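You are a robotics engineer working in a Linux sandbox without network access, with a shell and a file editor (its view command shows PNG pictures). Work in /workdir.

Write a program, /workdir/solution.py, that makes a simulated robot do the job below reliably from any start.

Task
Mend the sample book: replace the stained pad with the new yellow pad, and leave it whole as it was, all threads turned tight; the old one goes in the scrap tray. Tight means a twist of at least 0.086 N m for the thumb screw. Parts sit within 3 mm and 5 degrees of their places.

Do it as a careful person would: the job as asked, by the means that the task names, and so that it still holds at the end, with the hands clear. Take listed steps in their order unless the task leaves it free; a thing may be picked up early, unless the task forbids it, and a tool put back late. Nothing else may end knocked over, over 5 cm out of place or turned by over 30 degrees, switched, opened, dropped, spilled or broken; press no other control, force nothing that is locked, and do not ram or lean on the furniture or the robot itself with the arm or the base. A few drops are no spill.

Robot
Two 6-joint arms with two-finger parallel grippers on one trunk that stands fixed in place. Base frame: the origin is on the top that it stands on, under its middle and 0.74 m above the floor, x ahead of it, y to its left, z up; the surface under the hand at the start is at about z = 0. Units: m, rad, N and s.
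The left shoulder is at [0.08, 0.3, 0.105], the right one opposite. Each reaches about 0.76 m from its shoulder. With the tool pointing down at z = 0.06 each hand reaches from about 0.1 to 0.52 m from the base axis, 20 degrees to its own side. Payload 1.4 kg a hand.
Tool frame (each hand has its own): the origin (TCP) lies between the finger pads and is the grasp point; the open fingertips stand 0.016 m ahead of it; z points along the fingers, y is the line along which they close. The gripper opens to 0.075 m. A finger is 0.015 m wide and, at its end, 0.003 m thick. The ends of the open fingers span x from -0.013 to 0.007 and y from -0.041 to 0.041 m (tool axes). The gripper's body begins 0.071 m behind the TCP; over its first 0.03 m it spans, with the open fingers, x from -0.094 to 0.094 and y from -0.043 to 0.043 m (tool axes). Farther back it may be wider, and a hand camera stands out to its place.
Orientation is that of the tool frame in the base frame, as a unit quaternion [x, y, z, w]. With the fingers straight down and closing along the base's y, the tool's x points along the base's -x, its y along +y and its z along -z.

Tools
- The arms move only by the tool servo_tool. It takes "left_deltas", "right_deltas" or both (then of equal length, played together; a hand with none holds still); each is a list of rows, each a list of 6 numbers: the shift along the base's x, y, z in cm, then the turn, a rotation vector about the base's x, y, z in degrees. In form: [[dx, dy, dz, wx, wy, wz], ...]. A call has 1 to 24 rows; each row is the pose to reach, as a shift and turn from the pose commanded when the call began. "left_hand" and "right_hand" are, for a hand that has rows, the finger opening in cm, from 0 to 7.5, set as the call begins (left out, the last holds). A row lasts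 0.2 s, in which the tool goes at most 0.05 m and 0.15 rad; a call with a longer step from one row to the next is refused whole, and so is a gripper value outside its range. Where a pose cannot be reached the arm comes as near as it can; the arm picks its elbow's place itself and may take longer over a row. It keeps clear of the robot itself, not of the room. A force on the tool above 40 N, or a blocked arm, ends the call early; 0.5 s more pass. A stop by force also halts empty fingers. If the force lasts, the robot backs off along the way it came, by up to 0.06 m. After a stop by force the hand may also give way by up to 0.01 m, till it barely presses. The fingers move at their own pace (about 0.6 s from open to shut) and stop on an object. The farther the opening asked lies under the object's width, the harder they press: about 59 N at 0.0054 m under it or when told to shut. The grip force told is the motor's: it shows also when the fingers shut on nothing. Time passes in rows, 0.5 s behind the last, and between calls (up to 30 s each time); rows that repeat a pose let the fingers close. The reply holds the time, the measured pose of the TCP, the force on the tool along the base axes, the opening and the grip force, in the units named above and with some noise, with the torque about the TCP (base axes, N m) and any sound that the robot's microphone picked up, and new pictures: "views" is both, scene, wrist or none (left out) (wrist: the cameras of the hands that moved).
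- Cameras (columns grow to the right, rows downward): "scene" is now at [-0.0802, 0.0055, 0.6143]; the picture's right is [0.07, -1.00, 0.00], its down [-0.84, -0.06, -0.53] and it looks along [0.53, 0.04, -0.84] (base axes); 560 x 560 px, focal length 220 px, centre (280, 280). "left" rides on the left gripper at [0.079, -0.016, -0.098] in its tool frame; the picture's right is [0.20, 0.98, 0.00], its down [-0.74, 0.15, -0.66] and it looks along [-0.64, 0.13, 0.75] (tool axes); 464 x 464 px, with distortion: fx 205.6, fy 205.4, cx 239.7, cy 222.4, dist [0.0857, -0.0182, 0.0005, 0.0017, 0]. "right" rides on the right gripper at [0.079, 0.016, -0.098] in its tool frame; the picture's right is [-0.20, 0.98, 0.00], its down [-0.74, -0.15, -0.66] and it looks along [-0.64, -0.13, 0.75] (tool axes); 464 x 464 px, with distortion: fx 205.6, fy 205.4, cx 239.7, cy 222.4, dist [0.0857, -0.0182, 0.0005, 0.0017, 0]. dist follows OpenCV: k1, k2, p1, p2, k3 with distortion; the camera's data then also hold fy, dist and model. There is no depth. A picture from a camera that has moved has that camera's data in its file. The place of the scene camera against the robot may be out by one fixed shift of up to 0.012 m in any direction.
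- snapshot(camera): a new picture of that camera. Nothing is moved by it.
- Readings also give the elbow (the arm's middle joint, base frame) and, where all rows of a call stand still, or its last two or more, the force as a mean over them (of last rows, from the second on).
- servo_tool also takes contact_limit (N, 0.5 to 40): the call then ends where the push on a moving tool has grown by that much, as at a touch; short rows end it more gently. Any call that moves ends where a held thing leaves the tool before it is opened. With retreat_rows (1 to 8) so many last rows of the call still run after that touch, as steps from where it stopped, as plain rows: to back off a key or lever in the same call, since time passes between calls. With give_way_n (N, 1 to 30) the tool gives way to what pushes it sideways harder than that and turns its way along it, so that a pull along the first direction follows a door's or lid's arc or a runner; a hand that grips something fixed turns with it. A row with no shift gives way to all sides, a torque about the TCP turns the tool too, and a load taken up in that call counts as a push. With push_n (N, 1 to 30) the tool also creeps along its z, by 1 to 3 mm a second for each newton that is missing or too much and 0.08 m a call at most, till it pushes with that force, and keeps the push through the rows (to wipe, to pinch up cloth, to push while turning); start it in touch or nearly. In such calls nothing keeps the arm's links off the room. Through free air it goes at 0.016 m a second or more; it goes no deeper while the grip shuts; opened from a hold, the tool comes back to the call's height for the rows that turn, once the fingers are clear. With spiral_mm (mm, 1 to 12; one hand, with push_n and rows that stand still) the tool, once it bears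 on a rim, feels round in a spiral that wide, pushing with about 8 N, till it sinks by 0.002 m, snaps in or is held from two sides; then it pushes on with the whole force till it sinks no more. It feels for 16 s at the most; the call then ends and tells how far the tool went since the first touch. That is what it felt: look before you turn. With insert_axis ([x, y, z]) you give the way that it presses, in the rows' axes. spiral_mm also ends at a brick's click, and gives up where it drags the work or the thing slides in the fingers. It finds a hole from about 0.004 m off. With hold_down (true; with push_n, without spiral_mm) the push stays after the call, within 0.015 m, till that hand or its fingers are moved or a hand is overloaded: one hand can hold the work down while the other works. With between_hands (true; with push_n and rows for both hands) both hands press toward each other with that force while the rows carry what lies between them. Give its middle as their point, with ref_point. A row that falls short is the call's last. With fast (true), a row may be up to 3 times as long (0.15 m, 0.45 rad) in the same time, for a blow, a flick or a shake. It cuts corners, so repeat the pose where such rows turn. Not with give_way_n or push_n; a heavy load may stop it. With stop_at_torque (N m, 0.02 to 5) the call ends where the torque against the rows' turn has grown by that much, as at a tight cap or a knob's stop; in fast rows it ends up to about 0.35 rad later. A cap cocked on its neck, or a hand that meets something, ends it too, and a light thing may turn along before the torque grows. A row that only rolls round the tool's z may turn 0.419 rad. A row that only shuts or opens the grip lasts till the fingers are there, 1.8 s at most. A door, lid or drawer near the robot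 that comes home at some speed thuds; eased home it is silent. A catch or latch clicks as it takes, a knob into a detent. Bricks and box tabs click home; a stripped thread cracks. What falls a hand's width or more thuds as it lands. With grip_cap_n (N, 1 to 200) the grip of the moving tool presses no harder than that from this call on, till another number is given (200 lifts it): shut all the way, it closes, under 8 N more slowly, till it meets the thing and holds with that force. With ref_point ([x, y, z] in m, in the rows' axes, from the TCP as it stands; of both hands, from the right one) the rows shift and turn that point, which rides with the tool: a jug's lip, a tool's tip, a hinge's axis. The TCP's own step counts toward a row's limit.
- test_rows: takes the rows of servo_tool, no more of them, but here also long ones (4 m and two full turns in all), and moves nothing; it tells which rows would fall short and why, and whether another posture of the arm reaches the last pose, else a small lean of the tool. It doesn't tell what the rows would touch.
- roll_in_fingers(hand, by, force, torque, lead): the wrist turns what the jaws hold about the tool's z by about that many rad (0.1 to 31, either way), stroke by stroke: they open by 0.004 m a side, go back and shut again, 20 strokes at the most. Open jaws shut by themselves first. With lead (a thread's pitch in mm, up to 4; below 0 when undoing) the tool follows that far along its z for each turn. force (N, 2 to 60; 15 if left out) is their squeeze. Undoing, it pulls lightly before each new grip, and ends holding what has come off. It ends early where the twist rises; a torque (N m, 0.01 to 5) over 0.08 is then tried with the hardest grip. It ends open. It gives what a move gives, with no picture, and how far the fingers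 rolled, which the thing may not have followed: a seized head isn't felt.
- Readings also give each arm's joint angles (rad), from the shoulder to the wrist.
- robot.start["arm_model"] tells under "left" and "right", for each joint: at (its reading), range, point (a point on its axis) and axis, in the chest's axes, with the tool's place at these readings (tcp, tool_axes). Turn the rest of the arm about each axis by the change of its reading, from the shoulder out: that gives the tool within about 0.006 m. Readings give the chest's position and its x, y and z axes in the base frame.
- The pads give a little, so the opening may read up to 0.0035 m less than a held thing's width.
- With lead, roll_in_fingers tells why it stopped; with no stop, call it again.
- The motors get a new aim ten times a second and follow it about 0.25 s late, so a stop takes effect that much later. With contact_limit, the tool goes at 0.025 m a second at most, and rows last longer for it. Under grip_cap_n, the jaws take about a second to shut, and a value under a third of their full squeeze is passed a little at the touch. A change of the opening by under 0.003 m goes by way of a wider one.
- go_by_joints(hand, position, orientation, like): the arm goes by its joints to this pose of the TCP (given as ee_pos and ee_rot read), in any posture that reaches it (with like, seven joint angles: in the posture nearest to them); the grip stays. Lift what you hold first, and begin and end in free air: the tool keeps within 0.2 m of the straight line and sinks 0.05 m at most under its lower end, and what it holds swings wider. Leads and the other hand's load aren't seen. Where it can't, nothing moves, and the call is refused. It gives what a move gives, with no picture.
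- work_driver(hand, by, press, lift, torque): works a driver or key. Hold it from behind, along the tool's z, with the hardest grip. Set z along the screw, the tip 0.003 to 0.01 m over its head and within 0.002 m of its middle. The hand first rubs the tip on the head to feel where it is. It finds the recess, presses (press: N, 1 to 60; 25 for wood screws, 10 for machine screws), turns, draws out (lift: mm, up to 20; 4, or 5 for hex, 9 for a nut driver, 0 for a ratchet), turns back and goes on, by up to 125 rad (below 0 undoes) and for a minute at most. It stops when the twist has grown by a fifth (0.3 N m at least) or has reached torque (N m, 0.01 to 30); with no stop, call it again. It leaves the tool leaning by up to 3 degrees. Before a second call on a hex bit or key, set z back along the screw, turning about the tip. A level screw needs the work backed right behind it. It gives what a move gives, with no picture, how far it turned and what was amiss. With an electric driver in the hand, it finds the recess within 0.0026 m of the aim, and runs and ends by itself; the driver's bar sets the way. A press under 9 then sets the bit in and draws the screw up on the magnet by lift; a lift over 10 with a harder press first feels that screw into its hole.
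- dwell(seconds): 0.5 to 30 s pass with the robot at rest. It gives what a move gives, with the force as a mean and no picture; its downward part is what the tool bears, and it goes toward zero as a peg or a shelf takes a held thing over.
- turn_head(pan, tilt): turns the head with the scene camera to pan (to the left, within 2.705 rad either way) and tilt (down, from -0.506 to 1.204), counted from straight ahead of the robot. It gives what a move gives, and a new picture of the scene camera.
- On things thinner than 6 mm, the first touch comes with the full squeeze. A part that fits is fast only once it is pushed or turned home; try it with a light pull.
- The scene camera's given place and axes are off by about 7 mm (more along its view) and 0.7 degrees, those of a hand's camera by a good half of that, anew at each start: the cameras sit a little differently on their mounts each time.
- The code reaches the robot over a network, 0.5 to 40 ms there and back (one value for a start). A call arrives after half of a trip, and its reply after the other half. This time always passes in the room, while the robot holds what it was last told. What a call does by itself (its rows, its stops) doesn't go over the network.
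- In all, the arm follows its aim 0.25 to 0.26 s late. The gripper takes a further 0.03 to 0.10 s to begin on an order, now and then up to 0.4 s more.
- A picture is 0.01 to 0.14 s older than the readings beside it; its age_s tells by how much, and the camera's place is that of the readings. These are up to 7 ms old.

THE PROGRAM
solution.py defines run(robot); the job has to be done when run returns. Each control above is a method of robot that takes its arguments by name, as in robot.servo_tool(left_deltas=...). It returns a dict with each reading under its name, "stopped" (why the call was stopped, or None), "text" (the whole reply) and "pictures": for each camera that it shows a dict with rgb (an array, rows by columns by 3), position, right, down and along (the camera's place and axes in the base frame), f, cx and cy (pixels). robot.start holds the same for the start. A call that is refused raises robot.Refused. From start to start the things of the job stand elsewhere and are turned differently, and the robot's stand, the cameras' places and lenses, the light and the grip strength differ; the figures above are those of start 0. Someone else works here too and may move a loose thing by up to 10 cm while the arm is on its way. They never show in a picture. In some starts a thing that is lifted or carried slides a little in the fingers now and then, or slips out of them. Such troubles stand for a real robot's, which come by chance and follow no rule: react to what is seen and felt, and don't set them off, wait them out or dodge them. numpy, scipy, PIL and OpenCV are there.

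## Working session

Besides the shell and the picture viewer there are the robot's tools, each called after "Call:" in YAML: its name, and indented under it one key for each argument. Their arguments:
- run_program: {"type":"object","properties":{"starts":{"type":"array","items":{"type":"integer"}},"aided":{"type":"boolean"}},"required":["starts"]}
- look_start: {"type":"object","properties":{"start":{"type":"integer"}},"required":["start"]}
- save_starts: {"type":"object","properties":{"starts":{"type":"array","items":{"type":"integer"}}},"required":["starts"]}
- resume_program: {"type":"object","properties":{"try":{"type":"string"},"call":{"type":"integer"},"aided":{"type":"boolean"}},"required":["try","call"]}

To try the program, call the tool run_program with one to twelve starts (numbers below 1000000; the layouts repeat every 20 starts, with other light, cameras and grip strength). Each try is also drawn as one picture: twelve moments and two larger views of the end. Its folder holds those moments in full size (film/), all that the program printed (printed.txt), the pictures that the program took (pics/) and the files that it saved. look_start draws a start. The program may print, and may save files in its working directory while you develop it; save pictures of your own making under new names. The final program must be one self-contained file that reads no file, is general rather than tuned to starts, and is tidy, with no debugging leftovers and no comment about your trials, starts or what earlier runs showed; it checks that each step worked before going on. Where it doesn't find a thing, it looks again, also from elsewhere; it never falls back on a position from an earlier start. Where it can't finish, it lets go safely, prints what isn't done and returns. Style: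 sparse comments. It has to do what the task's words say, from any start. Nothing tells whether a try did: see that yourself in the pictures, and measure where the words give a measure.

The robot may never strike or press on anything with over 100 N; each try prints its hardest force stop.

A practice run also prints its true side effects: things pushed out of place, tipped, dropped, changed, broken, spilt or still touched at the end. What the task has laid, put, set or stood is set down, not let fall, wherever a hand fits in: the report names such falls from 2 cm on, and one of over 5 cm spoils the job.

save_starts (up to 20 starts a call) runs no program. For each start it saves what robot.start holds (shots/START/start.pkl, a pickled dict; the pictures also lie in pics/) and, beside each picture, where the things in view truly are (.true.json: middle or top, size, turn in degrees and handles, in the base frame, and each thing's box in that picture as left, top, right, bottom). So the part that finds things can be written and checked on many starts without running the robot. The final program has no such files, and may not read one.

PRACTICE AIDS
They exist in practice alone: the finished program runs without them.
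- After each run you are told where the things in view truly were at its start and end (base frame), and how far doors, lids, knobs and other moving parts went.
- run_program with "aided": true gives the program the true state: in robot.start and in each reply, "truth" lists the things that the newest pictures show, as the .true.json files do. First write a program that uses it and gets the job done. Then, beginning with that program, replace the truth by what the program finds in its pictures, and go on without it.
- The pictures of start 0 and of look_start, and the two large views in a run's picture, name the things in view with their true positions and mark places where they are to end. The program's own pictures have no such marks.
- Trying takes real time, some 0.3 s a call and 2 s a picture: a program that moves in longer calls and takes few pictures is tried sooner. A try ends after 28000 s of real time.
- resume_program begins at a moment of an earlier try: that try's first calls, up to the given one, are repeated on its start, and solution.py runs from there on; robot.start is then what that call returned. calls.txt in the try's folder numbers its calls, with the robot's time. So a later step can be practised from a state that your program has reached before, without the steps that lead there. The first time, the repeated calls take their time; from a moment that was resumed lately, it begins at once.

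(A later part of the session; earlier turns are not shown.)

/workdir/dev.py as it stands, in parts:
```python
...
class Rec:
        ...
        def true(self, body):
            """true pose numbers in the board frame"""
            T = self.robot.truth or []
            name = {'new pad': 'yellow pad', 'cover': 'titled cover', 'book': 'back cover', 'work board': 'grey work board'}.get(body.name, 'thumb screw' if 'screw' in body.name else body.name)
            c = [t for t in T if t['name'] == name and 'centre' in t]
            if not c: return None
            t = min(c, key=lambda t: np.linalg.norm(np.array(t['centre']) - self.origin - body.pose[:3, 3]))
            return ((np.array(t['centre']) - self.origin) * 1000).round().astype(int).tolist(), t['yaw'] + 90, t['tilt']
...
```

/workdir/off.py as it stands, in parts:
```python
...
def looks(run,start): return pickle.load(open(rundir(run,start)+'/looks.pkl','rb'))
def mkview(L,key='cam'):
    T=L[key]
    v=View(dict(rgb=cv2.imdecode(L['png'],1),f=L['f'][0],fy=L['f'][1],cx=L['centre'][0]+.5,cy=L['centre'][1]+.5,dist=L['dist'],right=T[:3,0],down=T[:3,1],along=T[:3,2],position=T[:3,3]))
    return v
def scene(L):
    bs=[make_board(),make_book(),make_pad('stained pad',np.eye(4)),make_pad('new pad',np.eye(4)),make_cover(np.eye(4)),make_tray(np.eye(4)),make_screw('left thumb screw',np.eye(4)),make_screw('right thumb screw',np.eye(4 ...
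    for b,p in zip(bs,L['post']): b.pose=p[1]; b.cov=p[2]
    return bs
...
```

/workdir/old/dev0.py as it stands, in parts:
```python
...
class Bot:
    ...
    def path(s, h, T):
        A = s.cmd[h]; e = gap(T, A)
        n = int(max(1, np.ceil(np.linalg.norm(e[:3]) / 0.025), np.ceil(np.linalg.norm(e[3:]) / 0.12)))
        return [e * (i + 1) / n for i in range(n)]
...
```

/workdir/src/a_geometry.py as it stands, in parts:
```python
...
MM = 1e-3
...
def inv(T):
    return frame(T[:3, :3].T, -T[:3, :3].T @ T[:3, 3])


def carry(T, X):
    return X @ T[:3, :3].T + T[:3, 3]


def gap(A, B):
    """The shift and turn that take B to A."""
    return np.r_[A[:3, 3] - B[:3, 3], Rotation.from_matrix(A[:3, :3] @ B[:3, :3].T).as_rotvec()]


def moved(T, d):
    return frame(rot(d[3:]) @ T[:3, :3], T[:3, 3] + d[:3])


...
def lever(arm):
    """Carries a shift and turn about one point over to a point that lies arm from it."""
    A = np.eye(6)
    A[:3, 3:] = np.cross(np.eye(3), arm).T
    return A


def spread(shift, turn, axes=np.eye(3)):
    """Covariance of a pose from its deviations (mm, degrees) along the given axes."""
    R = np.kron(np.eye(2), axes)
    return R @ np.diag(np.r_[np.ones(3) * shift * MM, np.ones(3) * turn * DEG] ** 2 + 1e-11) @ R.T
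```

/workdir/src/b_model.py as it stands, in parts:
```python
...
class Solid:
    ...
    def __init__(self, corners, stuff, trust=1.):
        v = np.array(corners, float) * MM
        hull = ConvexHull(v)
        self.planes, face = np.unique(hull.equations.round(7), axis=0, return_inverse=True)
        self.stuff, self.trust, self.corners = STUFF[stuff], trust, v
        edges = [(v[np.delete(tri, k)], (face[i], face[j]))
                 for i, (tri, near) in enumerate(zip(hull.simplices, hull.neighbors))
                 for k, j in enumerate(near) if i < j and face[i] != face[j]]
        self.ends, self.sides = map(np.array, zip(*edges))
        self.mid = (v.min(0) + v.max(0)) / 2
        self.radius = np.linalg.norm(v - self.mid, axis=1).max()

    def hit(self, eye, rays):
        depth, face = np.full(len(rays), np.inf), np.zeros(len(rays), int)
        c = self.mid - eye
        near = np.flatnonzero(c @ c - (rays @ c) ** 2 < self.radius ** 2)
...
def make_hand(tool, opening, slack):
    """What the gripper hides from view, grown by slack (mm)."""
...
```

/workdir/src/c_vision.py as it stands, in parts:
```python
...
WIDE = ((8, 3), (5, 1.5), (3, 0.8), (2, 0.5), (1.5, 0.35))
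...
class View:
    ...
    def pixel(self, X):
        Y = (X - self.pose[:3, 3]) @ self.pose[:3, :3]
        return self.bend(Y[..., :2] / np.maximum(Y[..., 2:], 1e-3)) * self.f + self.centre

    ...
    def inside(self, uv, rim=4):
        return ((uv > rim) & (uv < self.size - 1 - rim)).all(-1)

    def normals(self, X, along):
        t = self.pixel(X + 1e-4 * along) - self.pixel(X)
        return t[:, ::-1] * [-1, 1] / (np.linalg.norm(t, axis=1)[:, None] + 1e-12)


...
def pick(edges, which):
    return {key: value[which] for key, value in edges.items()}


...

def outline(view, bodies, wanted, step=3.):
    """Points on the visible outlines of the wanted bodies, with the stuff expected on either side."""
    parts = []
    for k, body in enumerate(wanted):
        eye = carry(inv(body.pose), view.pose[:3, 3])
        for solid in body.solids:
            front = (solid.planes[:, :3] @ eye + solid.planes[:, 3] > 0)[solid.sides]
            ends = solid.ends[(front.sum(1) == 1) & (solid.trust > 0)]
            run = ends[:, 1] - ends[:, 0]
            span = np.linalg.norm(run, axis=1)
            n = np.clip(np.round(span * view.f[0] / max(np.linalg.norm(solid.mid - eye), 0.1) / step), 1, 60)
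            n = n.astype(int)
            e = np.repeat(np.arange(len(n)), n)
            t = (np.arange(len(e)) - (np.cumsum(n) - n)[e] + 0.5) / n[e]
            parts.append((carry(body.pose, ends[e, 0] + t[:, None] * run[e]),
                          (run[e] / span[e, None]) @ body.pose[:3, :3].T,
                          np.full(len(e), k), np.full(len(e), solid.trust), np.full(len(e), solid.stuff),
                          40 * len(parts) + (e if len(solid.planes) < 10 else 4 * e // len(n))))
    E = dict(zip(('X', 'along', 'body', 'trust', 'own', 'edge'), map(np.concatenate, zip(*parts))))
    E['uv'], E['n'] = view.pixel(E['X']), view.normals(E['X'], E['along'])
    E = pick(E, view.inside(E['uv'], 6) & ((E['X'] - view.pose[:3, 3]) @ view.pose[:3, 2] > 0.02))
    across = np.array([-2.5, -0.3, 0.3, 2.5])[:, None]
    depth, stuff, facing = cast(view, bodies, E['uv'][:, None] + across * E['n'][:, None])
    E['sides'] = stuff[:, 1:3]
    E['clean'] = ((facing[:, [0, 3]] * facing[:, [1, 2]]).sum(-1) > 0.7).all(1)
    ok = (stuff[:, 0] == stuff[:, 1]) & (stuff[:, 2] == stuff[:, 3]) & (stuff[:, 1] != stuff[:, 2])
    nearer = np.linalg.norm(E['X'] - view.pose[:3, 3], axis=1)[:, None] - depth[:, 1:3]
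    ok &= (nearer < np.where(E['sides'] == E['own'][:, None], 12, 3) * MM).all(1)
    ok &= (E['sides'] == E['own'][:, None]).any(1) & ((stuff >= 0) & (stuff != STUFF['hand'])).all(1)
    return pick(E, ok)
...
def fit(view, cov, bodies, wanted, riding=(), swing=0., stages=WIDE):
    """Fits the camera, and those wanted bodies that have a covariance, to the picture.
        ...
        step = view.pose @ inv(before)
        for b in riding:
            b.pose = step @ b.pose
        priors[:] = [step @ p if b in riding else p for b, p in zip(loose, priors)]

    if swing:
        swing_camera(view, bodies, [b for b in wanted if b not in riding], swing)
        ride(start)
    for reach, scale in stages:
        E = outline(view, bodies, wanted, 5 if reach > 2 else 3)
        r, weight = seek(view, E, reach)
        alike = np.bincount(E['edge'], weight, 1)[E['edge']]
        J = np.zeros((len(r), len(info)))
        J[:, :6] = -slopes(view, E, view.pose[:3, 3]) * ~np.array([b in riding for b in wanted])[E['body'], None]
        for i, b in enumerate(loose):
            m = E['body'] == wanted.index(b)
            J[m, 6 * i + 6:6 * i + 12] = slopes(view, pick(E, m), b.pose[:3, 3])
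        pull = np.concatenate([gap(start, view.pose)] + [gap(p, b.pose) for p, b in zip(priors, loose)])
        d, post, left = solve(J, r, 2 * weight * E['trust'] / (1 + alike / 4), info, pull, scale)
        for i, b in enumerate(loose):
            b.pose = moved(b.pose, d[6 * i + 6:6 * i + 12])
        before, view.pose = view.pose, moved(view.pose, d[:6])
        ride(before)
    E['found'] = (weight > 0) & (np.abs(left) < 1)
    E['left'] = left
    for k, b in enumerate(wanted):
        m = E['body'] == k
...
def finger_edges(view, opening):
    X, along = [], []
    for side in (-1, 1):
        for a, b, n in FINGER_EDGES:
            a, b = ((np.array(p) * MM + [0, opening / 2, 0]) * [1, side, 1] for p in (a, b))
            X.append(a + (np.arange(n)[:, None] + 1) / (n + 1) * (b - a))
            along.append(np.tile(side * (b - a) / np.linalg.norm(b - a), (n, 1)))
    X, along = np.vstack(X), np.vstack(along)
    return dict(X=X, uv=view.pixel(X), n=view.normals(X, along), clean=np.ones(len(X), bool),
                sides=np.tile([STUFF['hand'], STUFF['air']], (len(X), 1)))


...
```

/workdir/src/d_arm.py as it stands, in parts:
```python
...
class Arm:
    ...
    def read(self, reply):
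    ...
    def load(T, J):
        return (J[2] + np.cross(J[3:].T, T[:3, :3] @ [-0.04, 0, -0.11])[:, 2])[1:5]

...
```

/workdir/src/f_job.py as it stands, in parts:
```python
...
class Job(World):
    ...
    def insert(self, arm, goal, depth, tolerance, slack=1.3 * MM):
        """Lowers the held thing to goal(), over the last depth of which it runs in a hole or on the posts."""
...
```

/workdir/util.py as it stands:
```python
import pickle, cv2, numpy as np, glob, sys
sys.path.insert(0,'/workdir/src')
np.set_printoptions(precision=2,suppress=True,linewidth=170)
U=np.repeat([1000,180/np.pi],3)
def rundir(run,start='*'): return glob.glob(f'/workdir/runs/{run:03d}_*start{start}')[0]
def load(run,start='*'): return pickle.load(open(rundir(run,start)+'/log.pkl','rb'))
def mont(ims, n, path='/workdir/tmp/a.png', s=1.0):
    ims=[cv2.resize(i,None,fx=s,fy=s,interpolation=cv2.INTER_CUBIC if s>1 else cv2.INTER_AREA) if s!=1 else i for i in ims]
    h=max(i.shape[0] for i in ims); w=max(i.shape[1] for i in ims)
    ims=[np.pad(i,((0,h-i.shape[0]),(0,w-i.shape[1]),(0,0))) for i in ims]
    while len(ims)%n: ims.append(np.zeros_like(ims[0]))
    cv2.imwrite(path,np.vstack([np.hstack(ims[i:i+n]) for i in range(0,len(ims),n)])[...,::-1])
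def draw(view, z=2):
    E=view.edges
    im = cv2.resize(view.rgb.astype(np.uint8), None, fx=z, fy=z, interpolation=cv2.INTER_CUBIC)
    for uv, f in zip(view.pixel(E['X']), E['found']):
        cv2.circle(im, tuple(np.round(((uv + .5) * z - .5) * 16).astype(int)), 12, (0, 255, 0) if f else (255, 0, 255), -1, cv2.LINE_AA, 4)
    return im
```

View /workdir/start0/pics/000_scene.png

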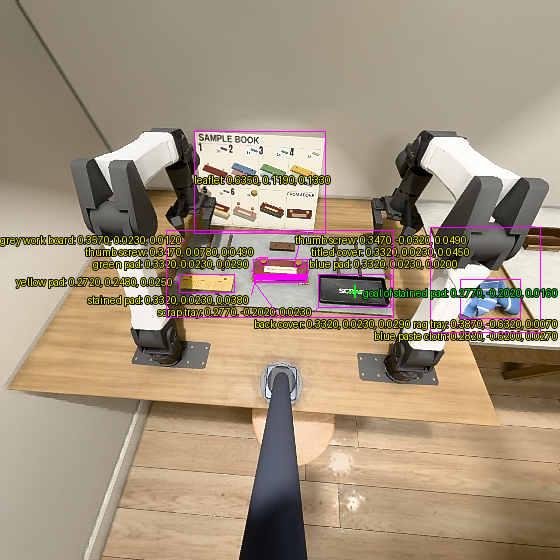

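```bash
cd /workdir && tail -60 runs/016_start1/notes.txt | cut -c1-200 | head -48; python3 - <<'E'
import json,glob
for s in range(20):
    T=json.load(open(glob.glob(f'/workdir/shots/{s}/pics/*scene*.true.json')[0]))
    T=T if isinstance(T,list) else T.get('things',T)
    d={t['name']:t for t in T}
    import numpy as np
    o=np.array(d['back cover']['centre'])
    print(s,o,[(n[:7],((np.array(d[n]['centre'])-o*[1,1,0])*1000).round().astype(int).tolist(),d[n]['yaw']) for n in ('stained pad','yellow pad','scrap tray') if n in d])
E
```

```text
376 look l [-1.6  6.6 69. ] jump [-1.   1.3 -4.2  0.6  0.5  0. ] book [-0.4 -0.4 -0.  -0. ] work:178/0.60 book:1/0.00 new :122/0.64
389 look l [-0.3  4.3 67.6] jump [-0.   0.1 -0.1  0.1 -0.  -0. ] book [-0.4 -0.4 -0.  -0. ] work:180/0.63 book:4/0.00 new :99/0.70
389 above [ 0.27  0.16 15.03  0.04  0.05  0.06] true ([1, 0, 50], 0.0, 1)
390 pressed [ 0.28  0.24 13.92  0.08  0.17  0.1 ] true ([1, 0, 50], 0.0, 1)
392 look l [-0.5  4.5 68.6] jump [-0.4 -0.  -0.   0.1  0.  -0. ] book [-0.4 -0.4 -0.  -0. ] work:179/0.62 book:2/0.00 new :101/0.70
396 look l [-0.5  3.8 67.6] jump [ 0.1 -0.1 -0.1  0.  -0.  -0. ] book [-0.4 -0.4 -0.  -0. ] work:180/0.60 book:7/0.00 new :120/0.59
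398 look l [-0.5  3.8 67.7] jump [ 0.1 -0.1 -0.  -0.  -0.   0. ] book [-0.4 -0.4 -0.  -0. ] work:180/0.61 book:6/0.00 new :121/0.59
398 above [ 0.02 -0.3  15.06  0.19  0.25 -0.04] true ([1, 0, 50], 0.0, 1)
399 pressed [-0.   -0.49 13.63  0.28  0.42 -0.04] true ([1, 0, 50], 0.0, 1)
401 look l [-0.6  4.1 67.8] jump [-0.1  0.2  0.   0.   0.   0. ] book [-0.4 -0.4 -0.  -0. ] work:180/0.63 book:2/0.00 new :101/0.69
403 look l [-0.5  3.9 67.8] jump [-0.1  0.1  0.   0.   0.  -0. ] book [-0.4 -0.4 -0.  -0. ] work:180/0.63 book:6/0.00 new :121/0.58
403 above [-0.09 -0.24 15.22  0.32  0.35 -0.04] true ([1, 0, 51], 0.0, 1)
404 pressed [-0.33 -0.36 13.61  0.44  0.51 -0.04] true ([1, 0, 50], 0.0, 1)
406 look l [-0.1  3.3 69.5] jump [ 0.2 -0.1  0.1 -0.  -0.   0. ] book [-0.4 -0.4 -0.  -0. ] work:178/0.61 book:5/0.00 new :121/0.56
411 look l [-0.1  4.3 67.5] jump [ 0.  -0.1 -0.2 -0.   0.   0. ] book [-0.4 -0.4 -0.  -0. ] work:180/0.64 book:2/0.00 new :100/0.72
411 above [ 0.42  0.17 14.86  0.36  0.37  0.03] true ([1, 0, 50], 0.0, 1)
412 pressed [ 0.36 -0.06 13.78  0.37  0.47  0.03] true ([2, 0, 50], 0.0, 1)
414 look l [ 0.   4.2 67.5] jump [ 0.1  0.1  0.1  0.  -0.   0. ] book [-0.4 -0.4 -0.  -0. ] work:180/0.62 book:4/0.00 new :101/0.68
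427 look l [-1.   4.4 67.5] jump [-0.   0.  -0.1  0.   0.   0. ] book [-0.4 -0.4 -0.  -0. ] work:180/0.63 book:2/0.00 new :102/0.73
430 look l [-1.1  3.8 67.4] jump [-0.  -0.  -0.2  0.  -0.  -0. ] book [-0.4 -0.4 -0.  -0. ] work:179/0.61 book:4/0.00 new :120/0.60
430 above [-0.72 -0.18 14.83  0.44  0.51  0.04] true ([0, 0, 50], 0.0, 1)
431 pressed [-2.01  0.53  4.84  1.46  1.59  0.05] true ([-1, 0, 41], 0.0, 1)
433 look l [-2.2  4.2 55.6] jump [-0.4 -0.1  0.1  0.   0.  -0.1] book [-0.4 -0.4 -0.  -0. ] work:206/0.58 book:3/0.00 new :99/0.64
433 down [-1.88  0.32  3.61 -0.33  0.28 -0.13] true ([-1, 0, 39], 0.0, 1)
435 look l [-2.7  4.5 61. ] jump [ 0.4 -0.5 -0.1 -0.1 -0.1 -0. ] book [-0.4 -0.4 -0.  -0. ] work:195/0.57 book:3/0.00 new :93/0.68
446 look l [ 0.2  4.6 67.1] jump [0.  0.8 0.3 0.1 0.1 0.1] book [-0.4 -0.4 -0.  -0. ] work:182/0.63 book:3/0.00 new :99/0.73
459 look l [ 0.3  4.  67.4] jump [ 0.3 -0.1  0.1 -0.  -0.   0. ] book [-0.4 -0.4 -0.  -0. ] work:180/0.61 book:9/0.00 new :119/0.57
459 above [ 0.87 -0.2  15.01  0.11  0.    0.11] true ([2, 0, 50], 0.0, 1)
460 pressed [ 0.8   0.06 13.86  0.24  0.12  0.13] true ([2, 0, 50], 0.0, 1)
462 look l [ 0.8  3.5 68.7] jump [-0.1 -0.2  0.1 -0.  -0.  -0. ] book [-0.4 -0.4 -0.  -0. ] work:176/0.64 book:9/0.00 new :121/0.57
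466 look l [-0.6  4.5 67.4] jump [-0.1 -0.4 -0.2 -0.1  0.  -0. ] book [-0.4 -0.4 -0.  -0. ] work:179/0.64 book:2/0.00 new :102/0.75
466 above [-0.31  0.48 14.98  0.38  0.65 -0.02] true ([1, 0, 50], 0.0, 1)
467 pressed [-0.45  0.27 14.02  0.42  0.79 -0.01] true ([1, 0, 50], 0.0, 1)
469 look l [-0.5  4.4 67.2] jump [ 0.1  0.1 -0.3  0.1 -0.   0. ] book [-0.4 -0.4 -0.  -0. ] work:180/0.63 book:2/0.00 new :101/0.74
482 look l [-0.3  3.6 67.5] jump [-0.  -0.   0.2 -0.  -0.   0. ] book [-0.4 -0.4 -0.  -0. ] work:178/0.62 book:7/0.00 new :122/0.62
495 look l [-0.2  3.2 67.6] jump [-0.   0.2 -0.   0.1  0.  -0. ] book [-0.4 -0.4 -0.  -0. ] work:176/0.64 book:9/0.00 new :121/0.60
501 look l [-0.6  3.3 67.9] jump [ 0.1 -0.1 -0.  -0.  -0.   0. ] book [-0.4 -0.4 -0.  -0. ] work:178/0.62 book:7/0.00 new :122/0.61
501 above [-0.12 -0.76 15.42  0.34  0.49  0.12] true ([1, -1, 51], 0.0, 1)
502 pressed [-0.21 -0.68 13.78  0.72  0.91  0.17] true ([1, -1, 50], 0.0, 0)
Traceback (most recent call last):
  File "/workdir/dev.py", line 70, in guarded
    try: f()
         ~^^
  File "solution.py", line 5, in <lambda>
    guarded(w, lambda: flow(w))
                       ~~~~^^^
  File "/workdir/flow.py", line 27, in flow
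    f(); w.save(n)
0 [0.332 0.023 0.029] [('stained', [0, 0, 38], -90.0), ('yellow ', [-60, 225, 25], -90.0), ('scrap t', [-55, -225, 23], -90.0)]
1 [0.332 0.023 0.029] [('stained', [0, 0, 38], -90.0), ('yellow ', [-60, 225, 25], -90.0), ('scrap t', [-55, -225, 23], -90.0)]
2 [0.332 0.023 0.029] [('stained', [0, 0, 38], -90.0), ('yellow ', [-60, 225, 25], -90.0), ('scrap t', [-55, -225, 23], -90.0)]
3 [ 0.332 -0.027  0.029] [('stained', [0, 0, 38], -90.0), ('yellow ', [-60, 225, 25], -90.0), ('scrap t', [-55, -225, 23], -90.0)]
4 [0.332 0.073 0.029] [('stained', [0, 0, 38], -90.0), ('yellow ', [-60, 225, 25], -90.0), ('scrap t', [-55, -225, 23], -90.0)]
5 [0.282 0.123 0.029] [('stained', [0, 0, 38], -90.0), ('yellow ', [-60, 225, 25], -90.0), ('scrap t', [-55, -225, 23], -90.0)]
6 [0.332 0.073 0.029] [('stained', [0, 0, 38], -90.0), ('yellow ', [-60, 225, 25], -90.0), ('scrap t', [-55, -225, 23], -90.0)]
7 [0.332 0.123 0.029] [('stained', [0, 0, 38], -90.0), ('yellow ', [-60, 225, 25], -90.0), ('scrap t', [-55, -225, 23], -90.0)]
8 [0.332 0.023 0.029] [('stained', [0, 0, 38], -90.0), ('yellow ', [-60, 225, 25], -90.0), ('scrap t', [-55, -225, 23], -90.0)]
9 [0.332 0.073 0.029] [('stained', [0, 0, 38], -90.0), ('yellow ', [-60, 225, 25], -90.0), ('scrap t', [-55, -225, 23], -90.0)]
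10 [ 0.332 -0.027  0.029] [('stained', [0, 0, 38], -90.0), ('yellow ', [-60, 225, 25], -90.0), ('scrap t', [-55, -225, 23], -90.0)]
11 [0.282 0.123 0.029] [('stained', [0, 0, 38], -90.0), ('yellow ', [-60, 225, 25], -90.0), ('scrap t', [-55, -225, 23], -90.0)]
12 [0.332 0.023 0.029] [('stained', [0, 0, 38], -90.0), ('yellow ', [-60, 225, 25], -90.0), ('scrap t', [-55, -225, 23], -90.0)]
13 [ 0.332 -0.027  0.029] [('yellow ', [-60, 225, 25], -90.0), ('scrap t', [-55, -225, 23], -90.0)]
14 [0.332 0.023 0.029] [('stained', [0, 0, 38], -90.0), ('yellow ', [-60, 225, 25], -90.0), ('scrap t', [-55, -225, 23], -90.0)]
15 [0.282 0.023 0.029] [('stained', [0, 0, 38], -90.0), ('yellow ', [-60, 225, 25], -90.0), ('scrap t', [-55, -225, 23], -90.0)]
16 [ 0.332 -0.027  0.029] [('stained', [0, 0, 38], -90.0), ('yellow ', [-60, 225, 25], -90.0), ('scrap t', [-55, -225, 23], -90.0)]
17 [0.332 0.023 0.029] [('stained', [0, 0, 38], -90.0), ('yellow ', [-60, 225, 25], -90.0), ('scrap t', [-55, -225, 23], -90.0)]
18 [0.282 0.123 0.029] [('stained', [0, 0, 38], -90.0), ('yellow ', [-60, 225, 25], -90.0), ('scrap t', [-55, -225, 23], -90.0)]
19 [0.332 0.073 0.029] [('stained', [0, 0, 38], -90.0), ('yellow ', [-60, 225, 25], -90.0), ('scrap t', [-55, -225, 23], -90.0)]
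```

```bash
cd /workdir && cat > tmp/v.py <<'E'
import sys; sys.path.insert(0,'/workdir')
from off import *
LK={L['n']:L for L in looks(16,1)}
L=LK[398]; v=mkview(L)
cv2.imwrite('/workdir/tmp/a.png',cv2.resize(v.rgb.astype(np.uint8),None,fx=2.4,fy=2.4,interpolation=cv2.INTER_CUBIC)[...,::-1])
E
python3 tmp/v.py
```

```text
(no output)
```

View /workdir/tmp/a.png

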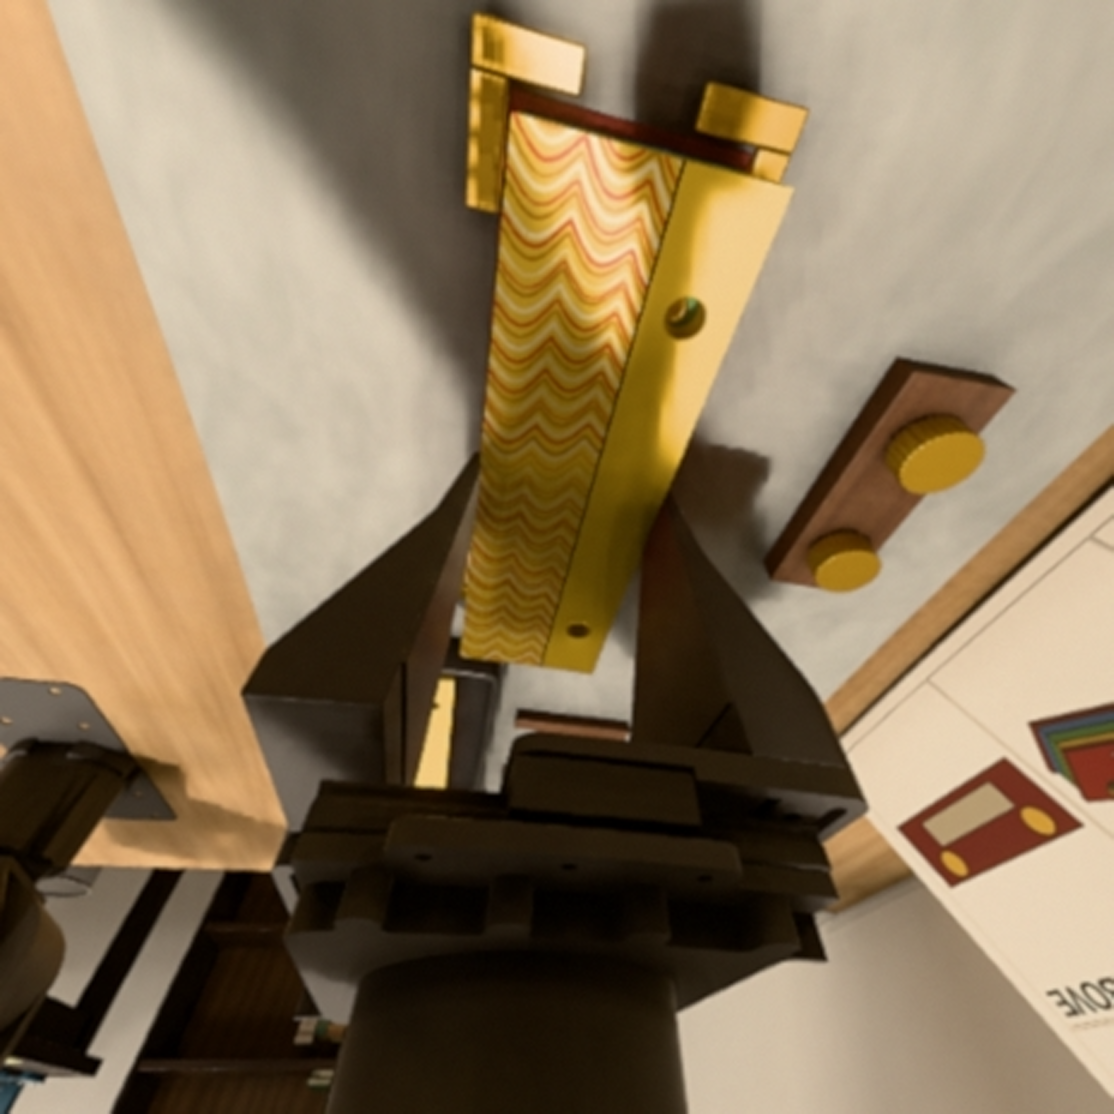

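View /workdir/runs/016_start1/fit/0398.jpg

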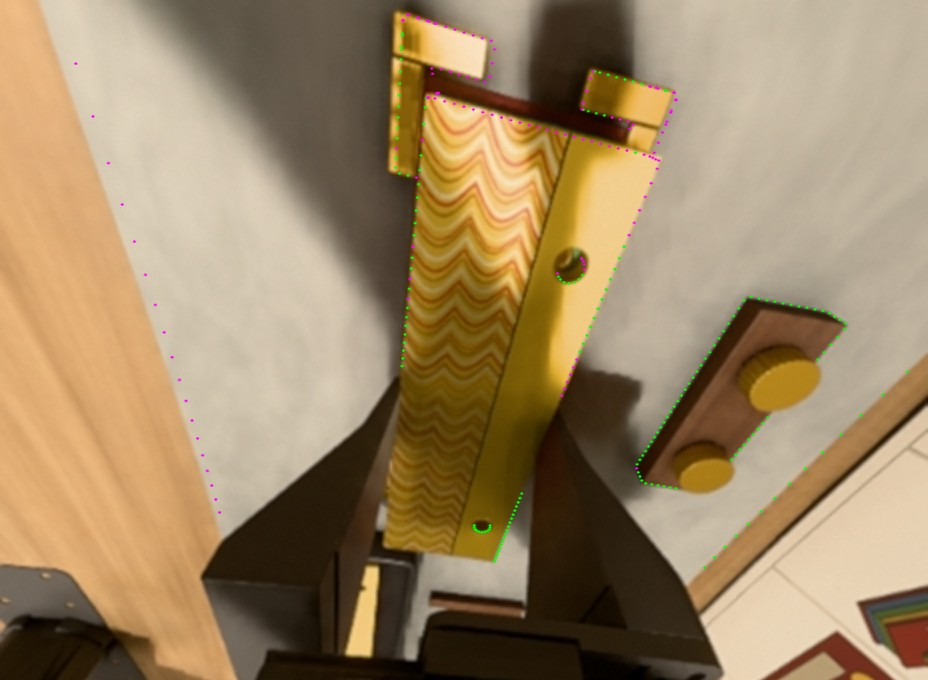

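```bash
cd /workdir && cp -r src old/src_ctx3 && python3 - <<'E'
import re
p='src/c_vision.py'; s=open(p).read()
a=s.index("def outline("); b=s.index("    across = np.array([-2.5")
s=s[:a]+'''def outline(view, bodies, wanted, step=3.):
    """Points on the visible outlines of the wanted bodies, step pixels apart, with the stuff expected on either side."""
    parts = []
    for k, body in enumerate(wanted):
        eye = carry(inv(body.pose), view.pose[:3, 3])
        for solid in (s for s in body.solids if s.trust):
            front = (solid.planes[:, :3] @ eye + solid.planes[:, 3] > 0)[solid.sides]
            m = (front.sum(1) == 1)[solid.edge]
            parts.append((carry(body.pose, solid.points[m]), solid.runs[m] @ body.pose[:3, :3].T,
                          np.full(m.sum(), k), np.full(m.sum(), solid.trust), np.full(m.sum(), solid.stuff),
                          40 * len(parts) + solid.group[m]))
    E = dict(zip(('X', 'along', 'body', 'trust', 'own', 'edge'), map(np.concatenate, zip(*parts))))
    E['uv'] = view.pixel(E['X'])
    E = pick(E, view.inside(E['uv'], 6) & ((E['X'] - view.pose[:3, 3]) @ view.pose[:3, 2] > 0.02))
    way = np.linalg.norm(view.pixel(E['X'] + E['along']) - E['uv'], axis=1).cumsum()
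    E = pick(E, np.diff(way // step, prepend=0) > 0)
    E['n'] = view.normals(E['X'], E['along'])
'''+s[b:]
s=s.replace("t = self.pixel(X + 1e-4 * along) - self.pixel(X)","t = self.pixel(X + 0.01 * along) - self.pixel(X)")
s=s.replace("along.append(np.tile(side * (b - a) / np.linalg.norm(b - a), (n, 1)))","along.append(np.tile(side * (b - a), (n, 1)))")
open(p,'w').write(s)
p='src/b_model.py'; s=open(p).read()
s=s.replace('''        self.ends, self.sides = map(np.array, zip(*edges))
''','''        self.ends, self.sides = map(np.array, zip(*edges))
        run = self.ends[:, 1] - self.ends[:, 0]
        count = np.ceil(np.linalg.norm(run, axis=1) / MM).clip(1, 400 if trust else 1).astype(int)
        self.edge = np.repeat(np.arange(len(count)), count)
        self.runs = (run / count[:, None])[self.edge]
        self.points = self.ends[self.edge, 0] + self.runs * (np.concatenate([*map(np.arange, count)])[:, None] + 0.5)
''')
s=s.replace('''        self.radius = np.linalg.norm(v - self.mid, axis=1).max()
''','''        self.radius = np.linalg.norm(v - self.mid, axis=1).max()
        self.group = self.edge if len(self.planes) < 10 else (self.points - self.mid > 0) @ [1, 2, 0]
''')
open(p,'w').write(s)
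E
cat > tmp/conv.py <<'E'
"""convergence test: perturb the prior, compare with the best result"""
import sys; sys.path.insert(0,'/workdir')
from off import *
import c_vision as cv, time
from multiprocessing import Pool
def setup(L):
    v=mkview(L); bs=scene(L); byn={b.name:b for b in bs}
    for b,(p,h) in zip(bs,L['pre']): b.holder=byn.get(h)
    hand=make_hand(L['tool'],L['opening'],1.2)
    riding=[hand]+([byn[L['held']]] if L['held'] else [])
    wanted=[bs[0]]+[b for b in bs[1:] if b.cov is not None]
    return v,bs+[hand],wanted,riding
def trial(L,d,cov,f):
    v,bs,wanted,riding=setup(L)
    tool=L['tool']; step=moved(tool,d)@inv(tool)
    v.pose=step@v.pose
    for b in riding: b.pose=step@b.pose
    A=lever(v.pose[:3,3]-tool[:3,3])
    m=f(v,A@cov@A.T,bs,wanted,riding)
    return m,v.pose@inv(L['mount']),v,bs
COV=spread(3,0.6)
def one(a):
    L,name=a; rng=np.random.default_rng(L['n']); f=FITS[name]
    R=[trial(L,rng.multivariate_normal(np.zeros(6),COV)*(k>0),COV,f)[:2] for k in range(7)]
    return L['n'],R
X=((20,6),(12,4))+WIDE
FITS=dict(wide=lambda v,c,b,w,r: cv.fit(v,c,b,w,r,0,WIDE), x=lambda v,c,b,w,r: cv.fit(v,c,b,w,r,0,X))
def sel(run,start):
    LK=looks(run,start); out=[]; last=None
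    for L in LK[8:]:
        if last is None or np.linalg.norm(gap(L['tool'],last['tool'])*U)>12 or L['held']!=last['held']: out.append(L); last=L
    return out
if __name__=='__main__':
    Ls=sel(16,1)+sel(16,7); print(len(Ls))
    res={}
    for name in sys.argv[1:]:
        t=time.time()
        with Pool(2) as p: res[name]=p.map(one,[(L,name) for L in Ls])
        print(name,time.time()-t)
    tot={k:0 for k in res}
    for i,L in enumerate(Ls):
        allr=[r for k in res for r in res[k][i][1]]; best=max(allr,key=lambda r:r[0])
        row=''
        for k in res:
            bad=[np.linalg.norm(gap(r[1],best[1])[:3])>1.5*MM for r in res[k][i][1]]; tot[k]+=sum(bad); row+=' %s:%s'%(k,''.join('.x'[int(b)] for b in bad))
        print(L['n'],L['arm'][0],(L['held'] or '-')[:6],(L['tool'][:3,3]*1000).round(),'merit %.0f'%best[0],'d',(gap(best[1],L['tool'])*U).round(1),row)
    print(tot)
E
OMP_NUM_THREADS=1 OPENBLAS_NUM_THREADS=1 python3 tmp/conv.py wide x
```

```text
73
wide 29.185859441757202
x 37.036970376968384
20 l - [19. 57. 89.] merit 136 d [ 0.4  0.4 -0.  -0.1  0.1 -0.1]  wide:....... x:.......
23 l - [17. 57. 70.] merit 136 d [ 0.2  0.3  0.1 -0.   0.1 -0.2]  wide:....... x:.......
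92 l - [13. 55. 72.] merit 105 d [ 1.1 -0.1  0.3  0.2  0.5 -0.1]  wide:....... x:.......
94 l left t [14. 55. 76.] merit 108 d [ 1.2 -0.3  0.4  0.2  0.6 -0. ]  wide:....... x:.......
98 l left t [106.  23.  62.] merit 89 d [ 0.1 -0.3 -0.   0.1  0.  -0.1]  wide:....... x:.......
119 l left t [111.  26.  46.] merit 79 d [ 0.1  0.  -0.1 -0.1  0.2 -0. ]  wide:....... x:.......
123 l - [112.  25.  60.] merit 94 d [ 0.1 -0.  -0.3 -0.1  0.2  0. ]  wide:....... x:.......
129 l - [ 16. -57.  84.] merit 123 d [-0.4  0.2 -0.1 -0.1 -0.3 -0.1]  wide:....... x:.......
132 l - [ 14. -56.  65.] merit 122 d [-0.3  0.2 -0.  -0.  -0.3 -0. ]  wide:....... x:.......
203 l - [ 13. -56.  73.] merit 87 d [ 1.2 -0.3  0.4  0.2  0.5 -0.1]  wide:....... x:.......
205 l right  [ 13. -55.  77.] merit 102 d [ 1.  -0.2  0.6  0.2  0.6 -0.1]  wide:....... x:.......
209 l right  [110. -26.  71.] merit 73 d [-0.1  0.1 -0.9  0.1  0.3 -0.2]  wide:......x x:.......
234 l right  [110. -23.  57.] merit 76 d [-0.   0.  -0.5  0.   0.2 -0.1]  wide:.x..... x:.x.....
309 l - [110. -24.  68.] merit 78 d [ 0.3 -0.2 -0.2 -0.1  0.2 -0. ]  wide:...xx.. x:.......
314 l - [-0.  5. 73.] merit 68 d [-0.1 -0.2 -0.   0.2 -0.2  0. ]  wide:....... x:.......
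316 l - [ 0.  2. 59.] merit 69 d [-0.  -0.   0.1  0.2 -0.  -0. ]  wide:....... x:.......
322 l cover [-2.  2. 63.] merit 69 d [ 0.1 -0.1  0.   0.   0.   0. ]  wide:....... x:.......
325 l cover [ 32. 224.  71.] merit 69 d [ 0.4  0.9  1.6 -0.5  0.5 -0.1]  wide:.xx.... x:.xx....
327 l cover [ 31. 225.  45.] merit 67 d [ 0.2  0.6  1.3 -0.4  0.6 -0.2]  wide:..x.x.. x:..x.xx.
334 l - [ 28. 225.  56.] merit 81 d [ 0.4  1.1  1.2 -0.5  0.5 -0.1]  wide:....... x:.......
341 r - [-2. -7. 72.] merit 54 d [-0.1 -0.2  0.1  0.1 -0.1  0. ]  wide:.x..x.. x:.......
343 r - [-0. -5. 55.] merit 53 d [ 0.1 -0.4  0.1  0.1 -0.   0.1]  wide:.x..... x:.......
347 r staine [ 0. -4. 75.] merit 76 d [ 0.6 -0.   0.1  0.1  0.2 -0. ]  wide:....... x:.......
350 r staine [ -55. -228.   75.] merit 79 d [ 0.1 -0.  -0.2  0.1  0.  -0. ]  wide:....... x:.......
352 r staine [ -56. -229.   44.] merit 59 d [ 0.8 -0.1  0.8  0.6  0.5  0.1]  wide:....... x:.......
358 r - [ -56. -229.   58.] merit 57 d [ 0.5 -0.3 -0.   0.4  0.2  0.1]  wide:....... x:.......
363 l - [-61. 226.  65.] merit 84 d [ 0.2  0.1  0.6 -0.1  0.2  0. ]  wide:....... x:.......
365 l - [-60. 226.  43.] merit 75 d [ 0.1  0.3  0.5 -0.3  0.3 -0.1]  wide:......x x:.......
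373 l new pa [-62. 228.  69.] merit 65 d [-0.1  0.6  0.5 -0.1  0.1 -0.1]  wide:....x.. x:.......
376 l new pa [-2.  7. 69.] merit 64 d [ 1.1 -0.  -2.5 -0.1 -0.4 -0.2]  wide:.xx.x.. x:.xx.x..
433 l new pa [-2.  4. 56.] merit 58 d [ 1.  -0.  -1.9 -0.2 -0.3 -0.2]  wide:..x...x x:..x....
459 l new pa [ 0.  4. 67.] merit 59 d [ 1.2 -0.  -2.3 -0.2 -0.3 -0.1]  wide:.x.x..x x:...x..x
20 l - [15. 57. 90.] merit 92 d [ 0.1 -0.1 -0.  -0.   0.   0. ]  wide:....... x:.......
23 l - [14. 54. 69.] merit 89 d [ 0.1 -0.1 -0.1 -0.   0.  -0. ]  wide:....... x:.......
90 l - [14. 54. 73.] merit 89 d [ 0.7  0.4  0.  -0.1  0.3 -0.1]  wide:....... x:.......
92 l left t [15. 54. 77.] merit 97 d [ 0.6  0.2  0.3 -0.1  0.4 -0.1]  wide:....... x:.......
96 l left t [111.  26.  63.] merit 75 d [-0.   0.2 -0.7 -0.1  0.3  0. ]  wide:....... x:.......
126 l left t [109.  24.  47.] merit 73 d [-0.1  0.1 -1.1  0.5  0.  -0.3]  wide:....x.. x:.......
130 l - [110.  23.  56.] merit 75 d [-0.3 -0.2 -0.7  0.2  0.  -0.3]  wide:....... x:.......
136 l - [ 16. -56.  87.] merit 112 d [-0.5  0.1 -0.3  0.  -0.4 -0. ]  wide:....... x:.......
139 l - [ 15. -57.  68.] merit 114 d [-0.4  0.2 -0.2  0.  -0.3 -0. ]  wide:....... x:.......
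240 l - [ 14. -55.  73.] merit 52 d [ 1.1 -0.2  0.1  0.1  0.4 -0.1]  wide:.x..... x:.......
242 l right  [ 14. -55.  77.] merit 51 d [ 1.6 -0.6 -0.2  0.3  0.5  0. ]  wide:...xx.. x:....x..
246 l right  [110. -25.  63.] merit 70 d [ 0.2 -0.2 -0.2 -0.   0.2 -0.1]  wide:....... x:.......
254 l right  [109. -22.  47.] merit 70 d [ 0.3  0.1 -0.3  0.   0.1 -0.1]  wide:....... x:.......
258 l - [110. -23.  57.] merit 74 d [ 0.   0.3 -0.3 -0.1  0.1  0. ]  wide:..x..x. x:.......
263 l - [-4.  3. 76.] merit 64 d [ 0.   0.1 -0.2 -0.  -0.1 -0. ]  wide:....... x:.......
265 l - [-1. -0. 59.] merit 60 d [-0.  -0.  -0.1  0.1 -0.1 -0. ]  wide:....... x:.......
274 l cover [ 0.  2. 63.] merit 63 d [ 0.4  0.4 -0.1 -0.2  0.1 -0.1]  wide:....... x:.......
277 l cover [ 28. 228.  69.] merit 63 d [-0.1  0.9  0.4 -0.5 -0.   0.1]  wide:....x.. x:.x.....
279 l cover [ 30. 227.  45.] merit 66 d [ 0.   0.3  0.3 -0.5  0.  -0. ]  wide:......x x:......x
286 l - [ 29. 228.  55.] merit 71 d [ 0.2  0.7  0.  -0.5 -0.   0.1]  wide:....... x:.......
292 r - [  4. -11.  75.] merit 85 d [ 0.1 -0.1 -0.   0.1 -0.   0. ]  wide:......x x:......x
294 r - [  2. -11.  49.] merit 86 d [ 0.1 -0.2  0.4  0.1  0.2  0.1]  wide:.x..x.. x:.......
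316 r staine [ 0. -7. 80.] merit 89 d [ 0.2 -0.2 -0.   0.1  0.1  0. ]  wide:.....x. x:.......
319 r staine [ -55. -229.   73.] merit 97 d [ 0.2  0.2  0.   0.1  0.1 -0. ]  wide:....... x:.......
321 r staine [ -57. -231.   46.] merit 73 d [ 0.3 -0.3  0.4 -0.2  0.1  0.1]  wide:....... x:.......
328 r - [ -54. -231.   56.] merit 63 d [0.4 0.2 0.1 0.  0.2 0. ]  wide:....... x:.......
334 l - [-61. 226.  64.] merit 80 d [ 0.2  0.9  0.4 -0.8  0.3 -0. ]  wide:....... x:.......
336 l - [-60. 226.  40.] merit 70 d [ 0.1  0.8  0.1 -0.9  0.3 -0.2]  wide:....... x:.......
347 l new pa [-62. 228.  70.] merit 69 d [ 0.5  1.7  0.8 -1.   0.5 -0.3]  wide:....xxx x:....xxx
350 l new pa [ 1.  6. 72.] merit 64 d [-0.2  0.2 -0.   0.2 -0.1 -0.1]  wide:....... x:.......
359 l new pa [-0.  4. 55.] merit 54 d [ 0.   0.2  0.1  0.1 -0.  -0.1]  wide:....... x:.......
363 l - [-0.  4. 69.] merit 58 d [ 0.   0.   0.   0.1 -0.  -0.1]  wide:.x..... x:.......
367 l - [ 29. 227.  60.] merit 90 d [ 0.1  0.3  0.1 -0.2  0.1  0. ]  wide:....... x:.......
369 l - [ 29. 228.  37.] merit 80 d [ 0.1  0.5  0.1 -0.6  0.   0.1]  wide:..x.... x:.......
375 l cover [ 28. 228.  62.] merit 77 d [-0.6  0.3 -0.  -0.3 -0.3  0.2]  wide:....... x:...x...
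378 l cover [-0.  3. 68.] merit 62 d [-0.3 -0.1 -0.   0.1 -0.1  0.1]  wide:....... x:.......
402 l - [ 1.  2. 75.] merit 64 d [ 0.1 -0.1  0.   0.1  0.  -0. ]  wide:....... x:.......
407 l - [107.  22.  60.] merit 72 d [ 0.2  0.2 -0.3 -0.1  0.3  0.1]  wide:....... x:.......
416 l - [109.  26.  44.] merit 69 d [-0.1  0.4 -0.   0.1  0.   0.2]  wide:....... x:.......
431 l left t [16. 58. 82.] merit 69 d [-0.2 -0.  -0.1 -0.1 -0.1  0.1]  wide:....... x:.......
451 l - [12. 52. 75.] merit 89 d [ 0.1 -0.   0.   0.1  0.   0. ]  wide:....... x:.......
{'wide': np.int64(38), 'x': np.int64(20)}
```

```bash
cd /workdir && cat > tmp/c2.py <<'E'
import sys; sys.path.insert(0,'/workdir/tmp')
from conv import *
run,start,n=map(int,sys.argv[1:4])
L={L['n']:L for L in looks(run,start)}[n]; rng=np.random.default_rng(L['n'])
R=[trial(L,rng.multivariate_normal(np.zeros(6),COV)*(k>0),COV,FITS['x']) for k in range(7)]
for r in R: print('%.1f'%r[0],gap(r[1],L['tool'])*U, np.sqrt(np.diag(r[2].cov))*U)
R.sort(key=lambda r:-r[0])
mont([draw(R[0][2])[:700],draw(R[-1][2])[:700]],2)
E
python3 tmp/c2.py 16 1 376
```

```text
63.5 [ 1.15 -0.05 -2.51 -0.09 -0.39 -0.16] [0.51 0.54 0.32 0.2  0.12 0.09]
51.3 [ 1.51 -2.02 -0.92  0.25  0.25  0.73] [0.76 0.77 0.69 0.26 0.23 0.14]
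53.2 [ 0.8  -2.41 -2.13  0.64 -0.38  0.74] [0.65 0.84 0.55 0.27 0.17 0.13]
62.1 [ 1.02 -0.05 -2.56 -0.17 -0.44 -0.11] [0.58 0.55 0.33 0.2  0.13 0.09]
50.3 [ 0.82  0.37  0.98 -0.48  0.58  0.  ] [1.15 1.01 0.76 0.36 0.38 0.1 ]
63.6 [ 1.07 -0.01 -2.53 -0.06 -0.42 -0.19] [0.51 0.53 0.32 0.19 0.12 0.09]
60.9 [ 1.33 -0.1  -2.5  -0.21 -0.32 -0.1 ] [0.52 0.55 0.33 0.2  0.13 0.1 ]
```

View /workdir/tmp/a.png

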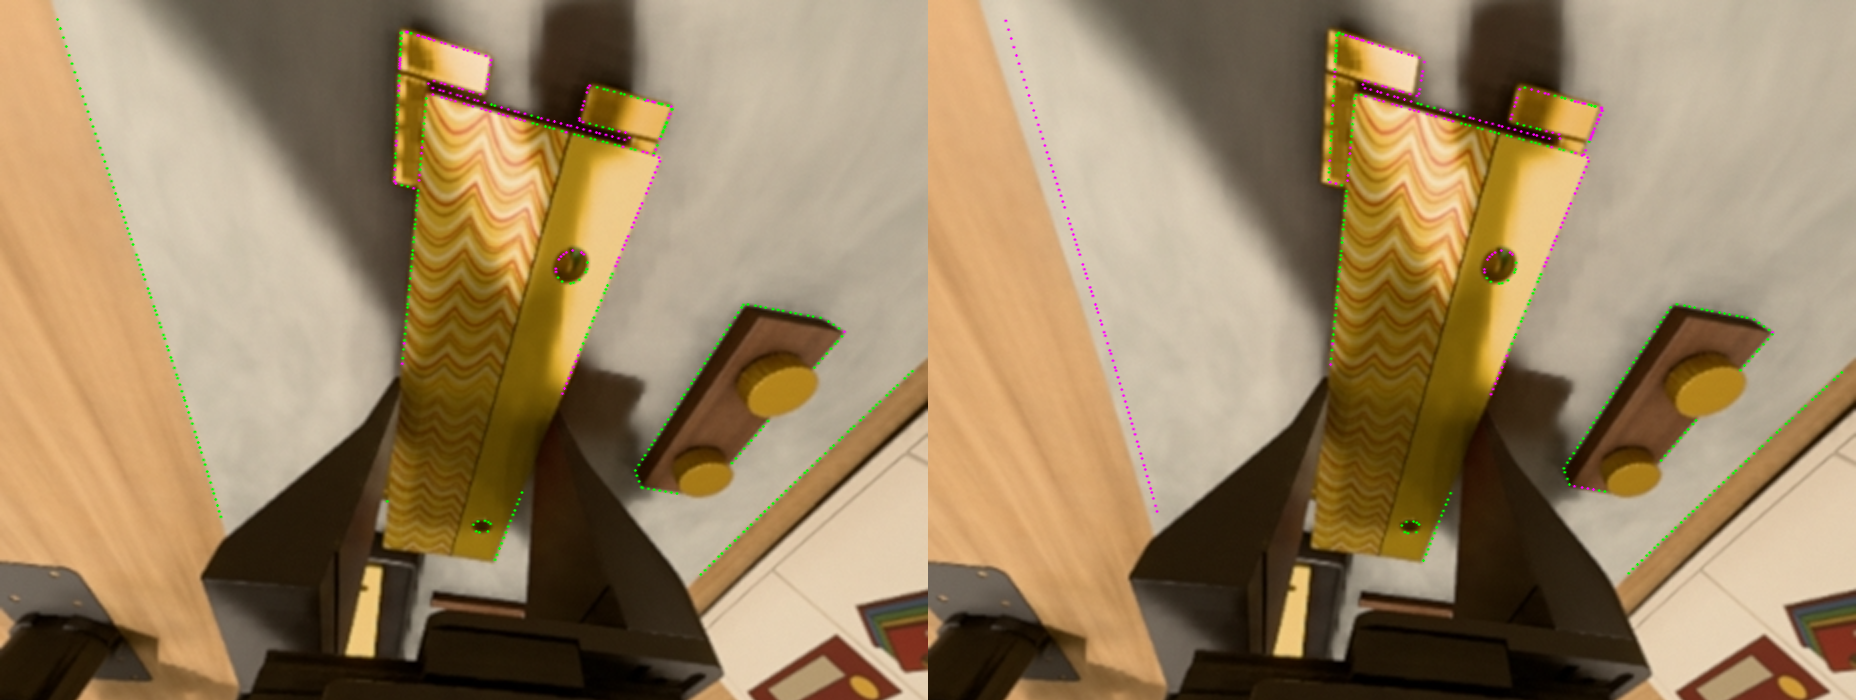

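```bash
cd /workdir && python3 - <<'E'
p='src/c_vision.py'; s=open(p).read()
s=s.replace("def outline(view, bodies, wanted, step=3.):","def outline(view, bodies, wanted, step=3., margin=2.5):")
s=s.replace("across = np.array([-2.5, -0.3, 0.3, 2.5])[:, None]","across = np.array([-margin, -0.3, 0.3, margin])[:, None]")
s=s.replace('''    for reach, scale in stages:
        E = outline(view, bodies, wanted, 5 if reach > 2 else 3)
''','''    for reach, scale, *opt in stages:
        E = outline(view, bodies, wanted, 5 if reach > 2 else 3, opt[0] if opt else 2.5)
''')
s=s.replace("2 * weight * E['trust'] / (1 + alike / 4)","2 * weight * E['trust'] / (1 + alike / (opt[1] if opt else 4))")
open(p,'w').write(s)
p='tmp/conv.py'; s=open(p).read()
s=s.replace("def sel(","""def mk(st): return lambda v,c,b,w,r: cv.fit(v,c,b,w,r,0,st)
FITS.update(y=mk(((20,5,14,4),(12,3,8,4),(8,2,5,4))+WIDE[1:]), z=mk(((20,5,14,16),(12,3,8,16),(8,2,5,16),(5,1.5,3,8))+WIDE[2:]),
   u=mk(((24,4,20,30),(12,2,10,30),(6,1.5,4,16))+WIDE[2:]))
def sel(""")
s=s.replace("        print(L['n'],L['arm']","        if 'x' in row.replace('x:',''): print(L['n'],L['arm']")
open(p,'w').write(s)
E
OMP_NUM_THREADS=1 OPENBLAS_NUM_THREADS=1 python3 tmp/conv.py x y z u
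```

```text
73
x 36.09759855270386
y 33.7832715511322
z 34.8419771194458
u 32.156957149505615
205 l right  [ 13. -55.  77.] merit 101 d [ 1.2 -0.2  0.6  0.2  0.6 -0.1]  x:....... y:....... z:....x.. u:.......
234 l right  [110. -23.  57.] merit 78 d [-0.1  0.  -0.5  0.1  0.1 -0.1]  x:.x..... y:....... z:....... u:.......
325 l cover [ 32. 224.  71.] merit 69 d [ 0.4  0.9  1.6 -0.5  0.5 -0.1]  x:.xx.... y:..x.... z:..x.... u:..x....
327 l cover [ 31. 225.  45.] merit 67 d [ 0.2  0.6  1.3 -0.4  0.6 -0.2]  x:..x.xx. y:..x.xx. z:..x.xx. u:..x.xx.
373 l new pa [-62. 228.  69.] merit 65 d [-0.1  0.6  0.5 -0.1  0.1 -0.1]  x:....x.. y:....x.. z:....x.. u:....x..
376 l new pa [-2.  7. 69.] merit 64 d [ 1.1 -0.  -2.5 -0.1 -0.4 -0.2]  x:.xx.x.. y:.xx.x.. z:..x.... u:..x....
433 l new pa [-2.  4. 56.] merit 58 d [ 1.   0.  -1.9 -0.2 -0.3 -0.2]  x:..x.... y:..x.... z:....... u:.......
459 l new pa [ 0.  4. 67.] merit 58 d [ 1.2 -0.1 -2.3 -0.2 -0.3 -0.1]  x:...x..x y:...x..x z:...x... u:...x...
242 l right  [ 14. -55.  77.] merit 51 d [ 1.6 -0.6 -0.2  0.3  0.5  0. ]  x:....x.. y:....x.. z:....x.. u:....x..
258 l - [110. -23.  57.] merit 73 d [ 0.   0.3 -0.3 -0.1  0.1  0. ]  x:....... y:....... z:....... u:..x..x.
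277 l cover [ 28. 228.  69.] merit 63 d [-0.   1.   0.5 -0.6  0.   0.1]  x:.x..... y:....... z:....... u:.......
279 l cover [ 30. 227.  45.] merit 67 d [ 0.   0.3  0.3 -0.6  0.  -0. ]  x:......x y:......x z:....... u:......x
292 r - [  4. -11.  75.] merit 85 d [ 0.1 -0.1 -0.   0.1 -0.   0. ]  x:......x y:......x z:......x u:......x
347 l new pa [-62. 228.  70.] merit 68 d [ 0.5  1.7  0.8 -1.   0.5 -0.3]  x:....xxx y:....xxx z:....xxx u:....xxx
363 l - [-0.  4. 69.] merit 58 d [ 0.   0.   0.   0.1 -0.  -0.1]  x:....... y:....... z:....... u:.x.....
375 l cover [ 28. 228.  62.] merit 78 d [-0.4  0.3 -0.1 -0.2 -0.2  0.3]  x:....... y:....... z:...x... u:...x...
{'x': np.int64(20), 'y': np.int64(17), 'z': np.int64(14), 'u': np.int64(17)}
```

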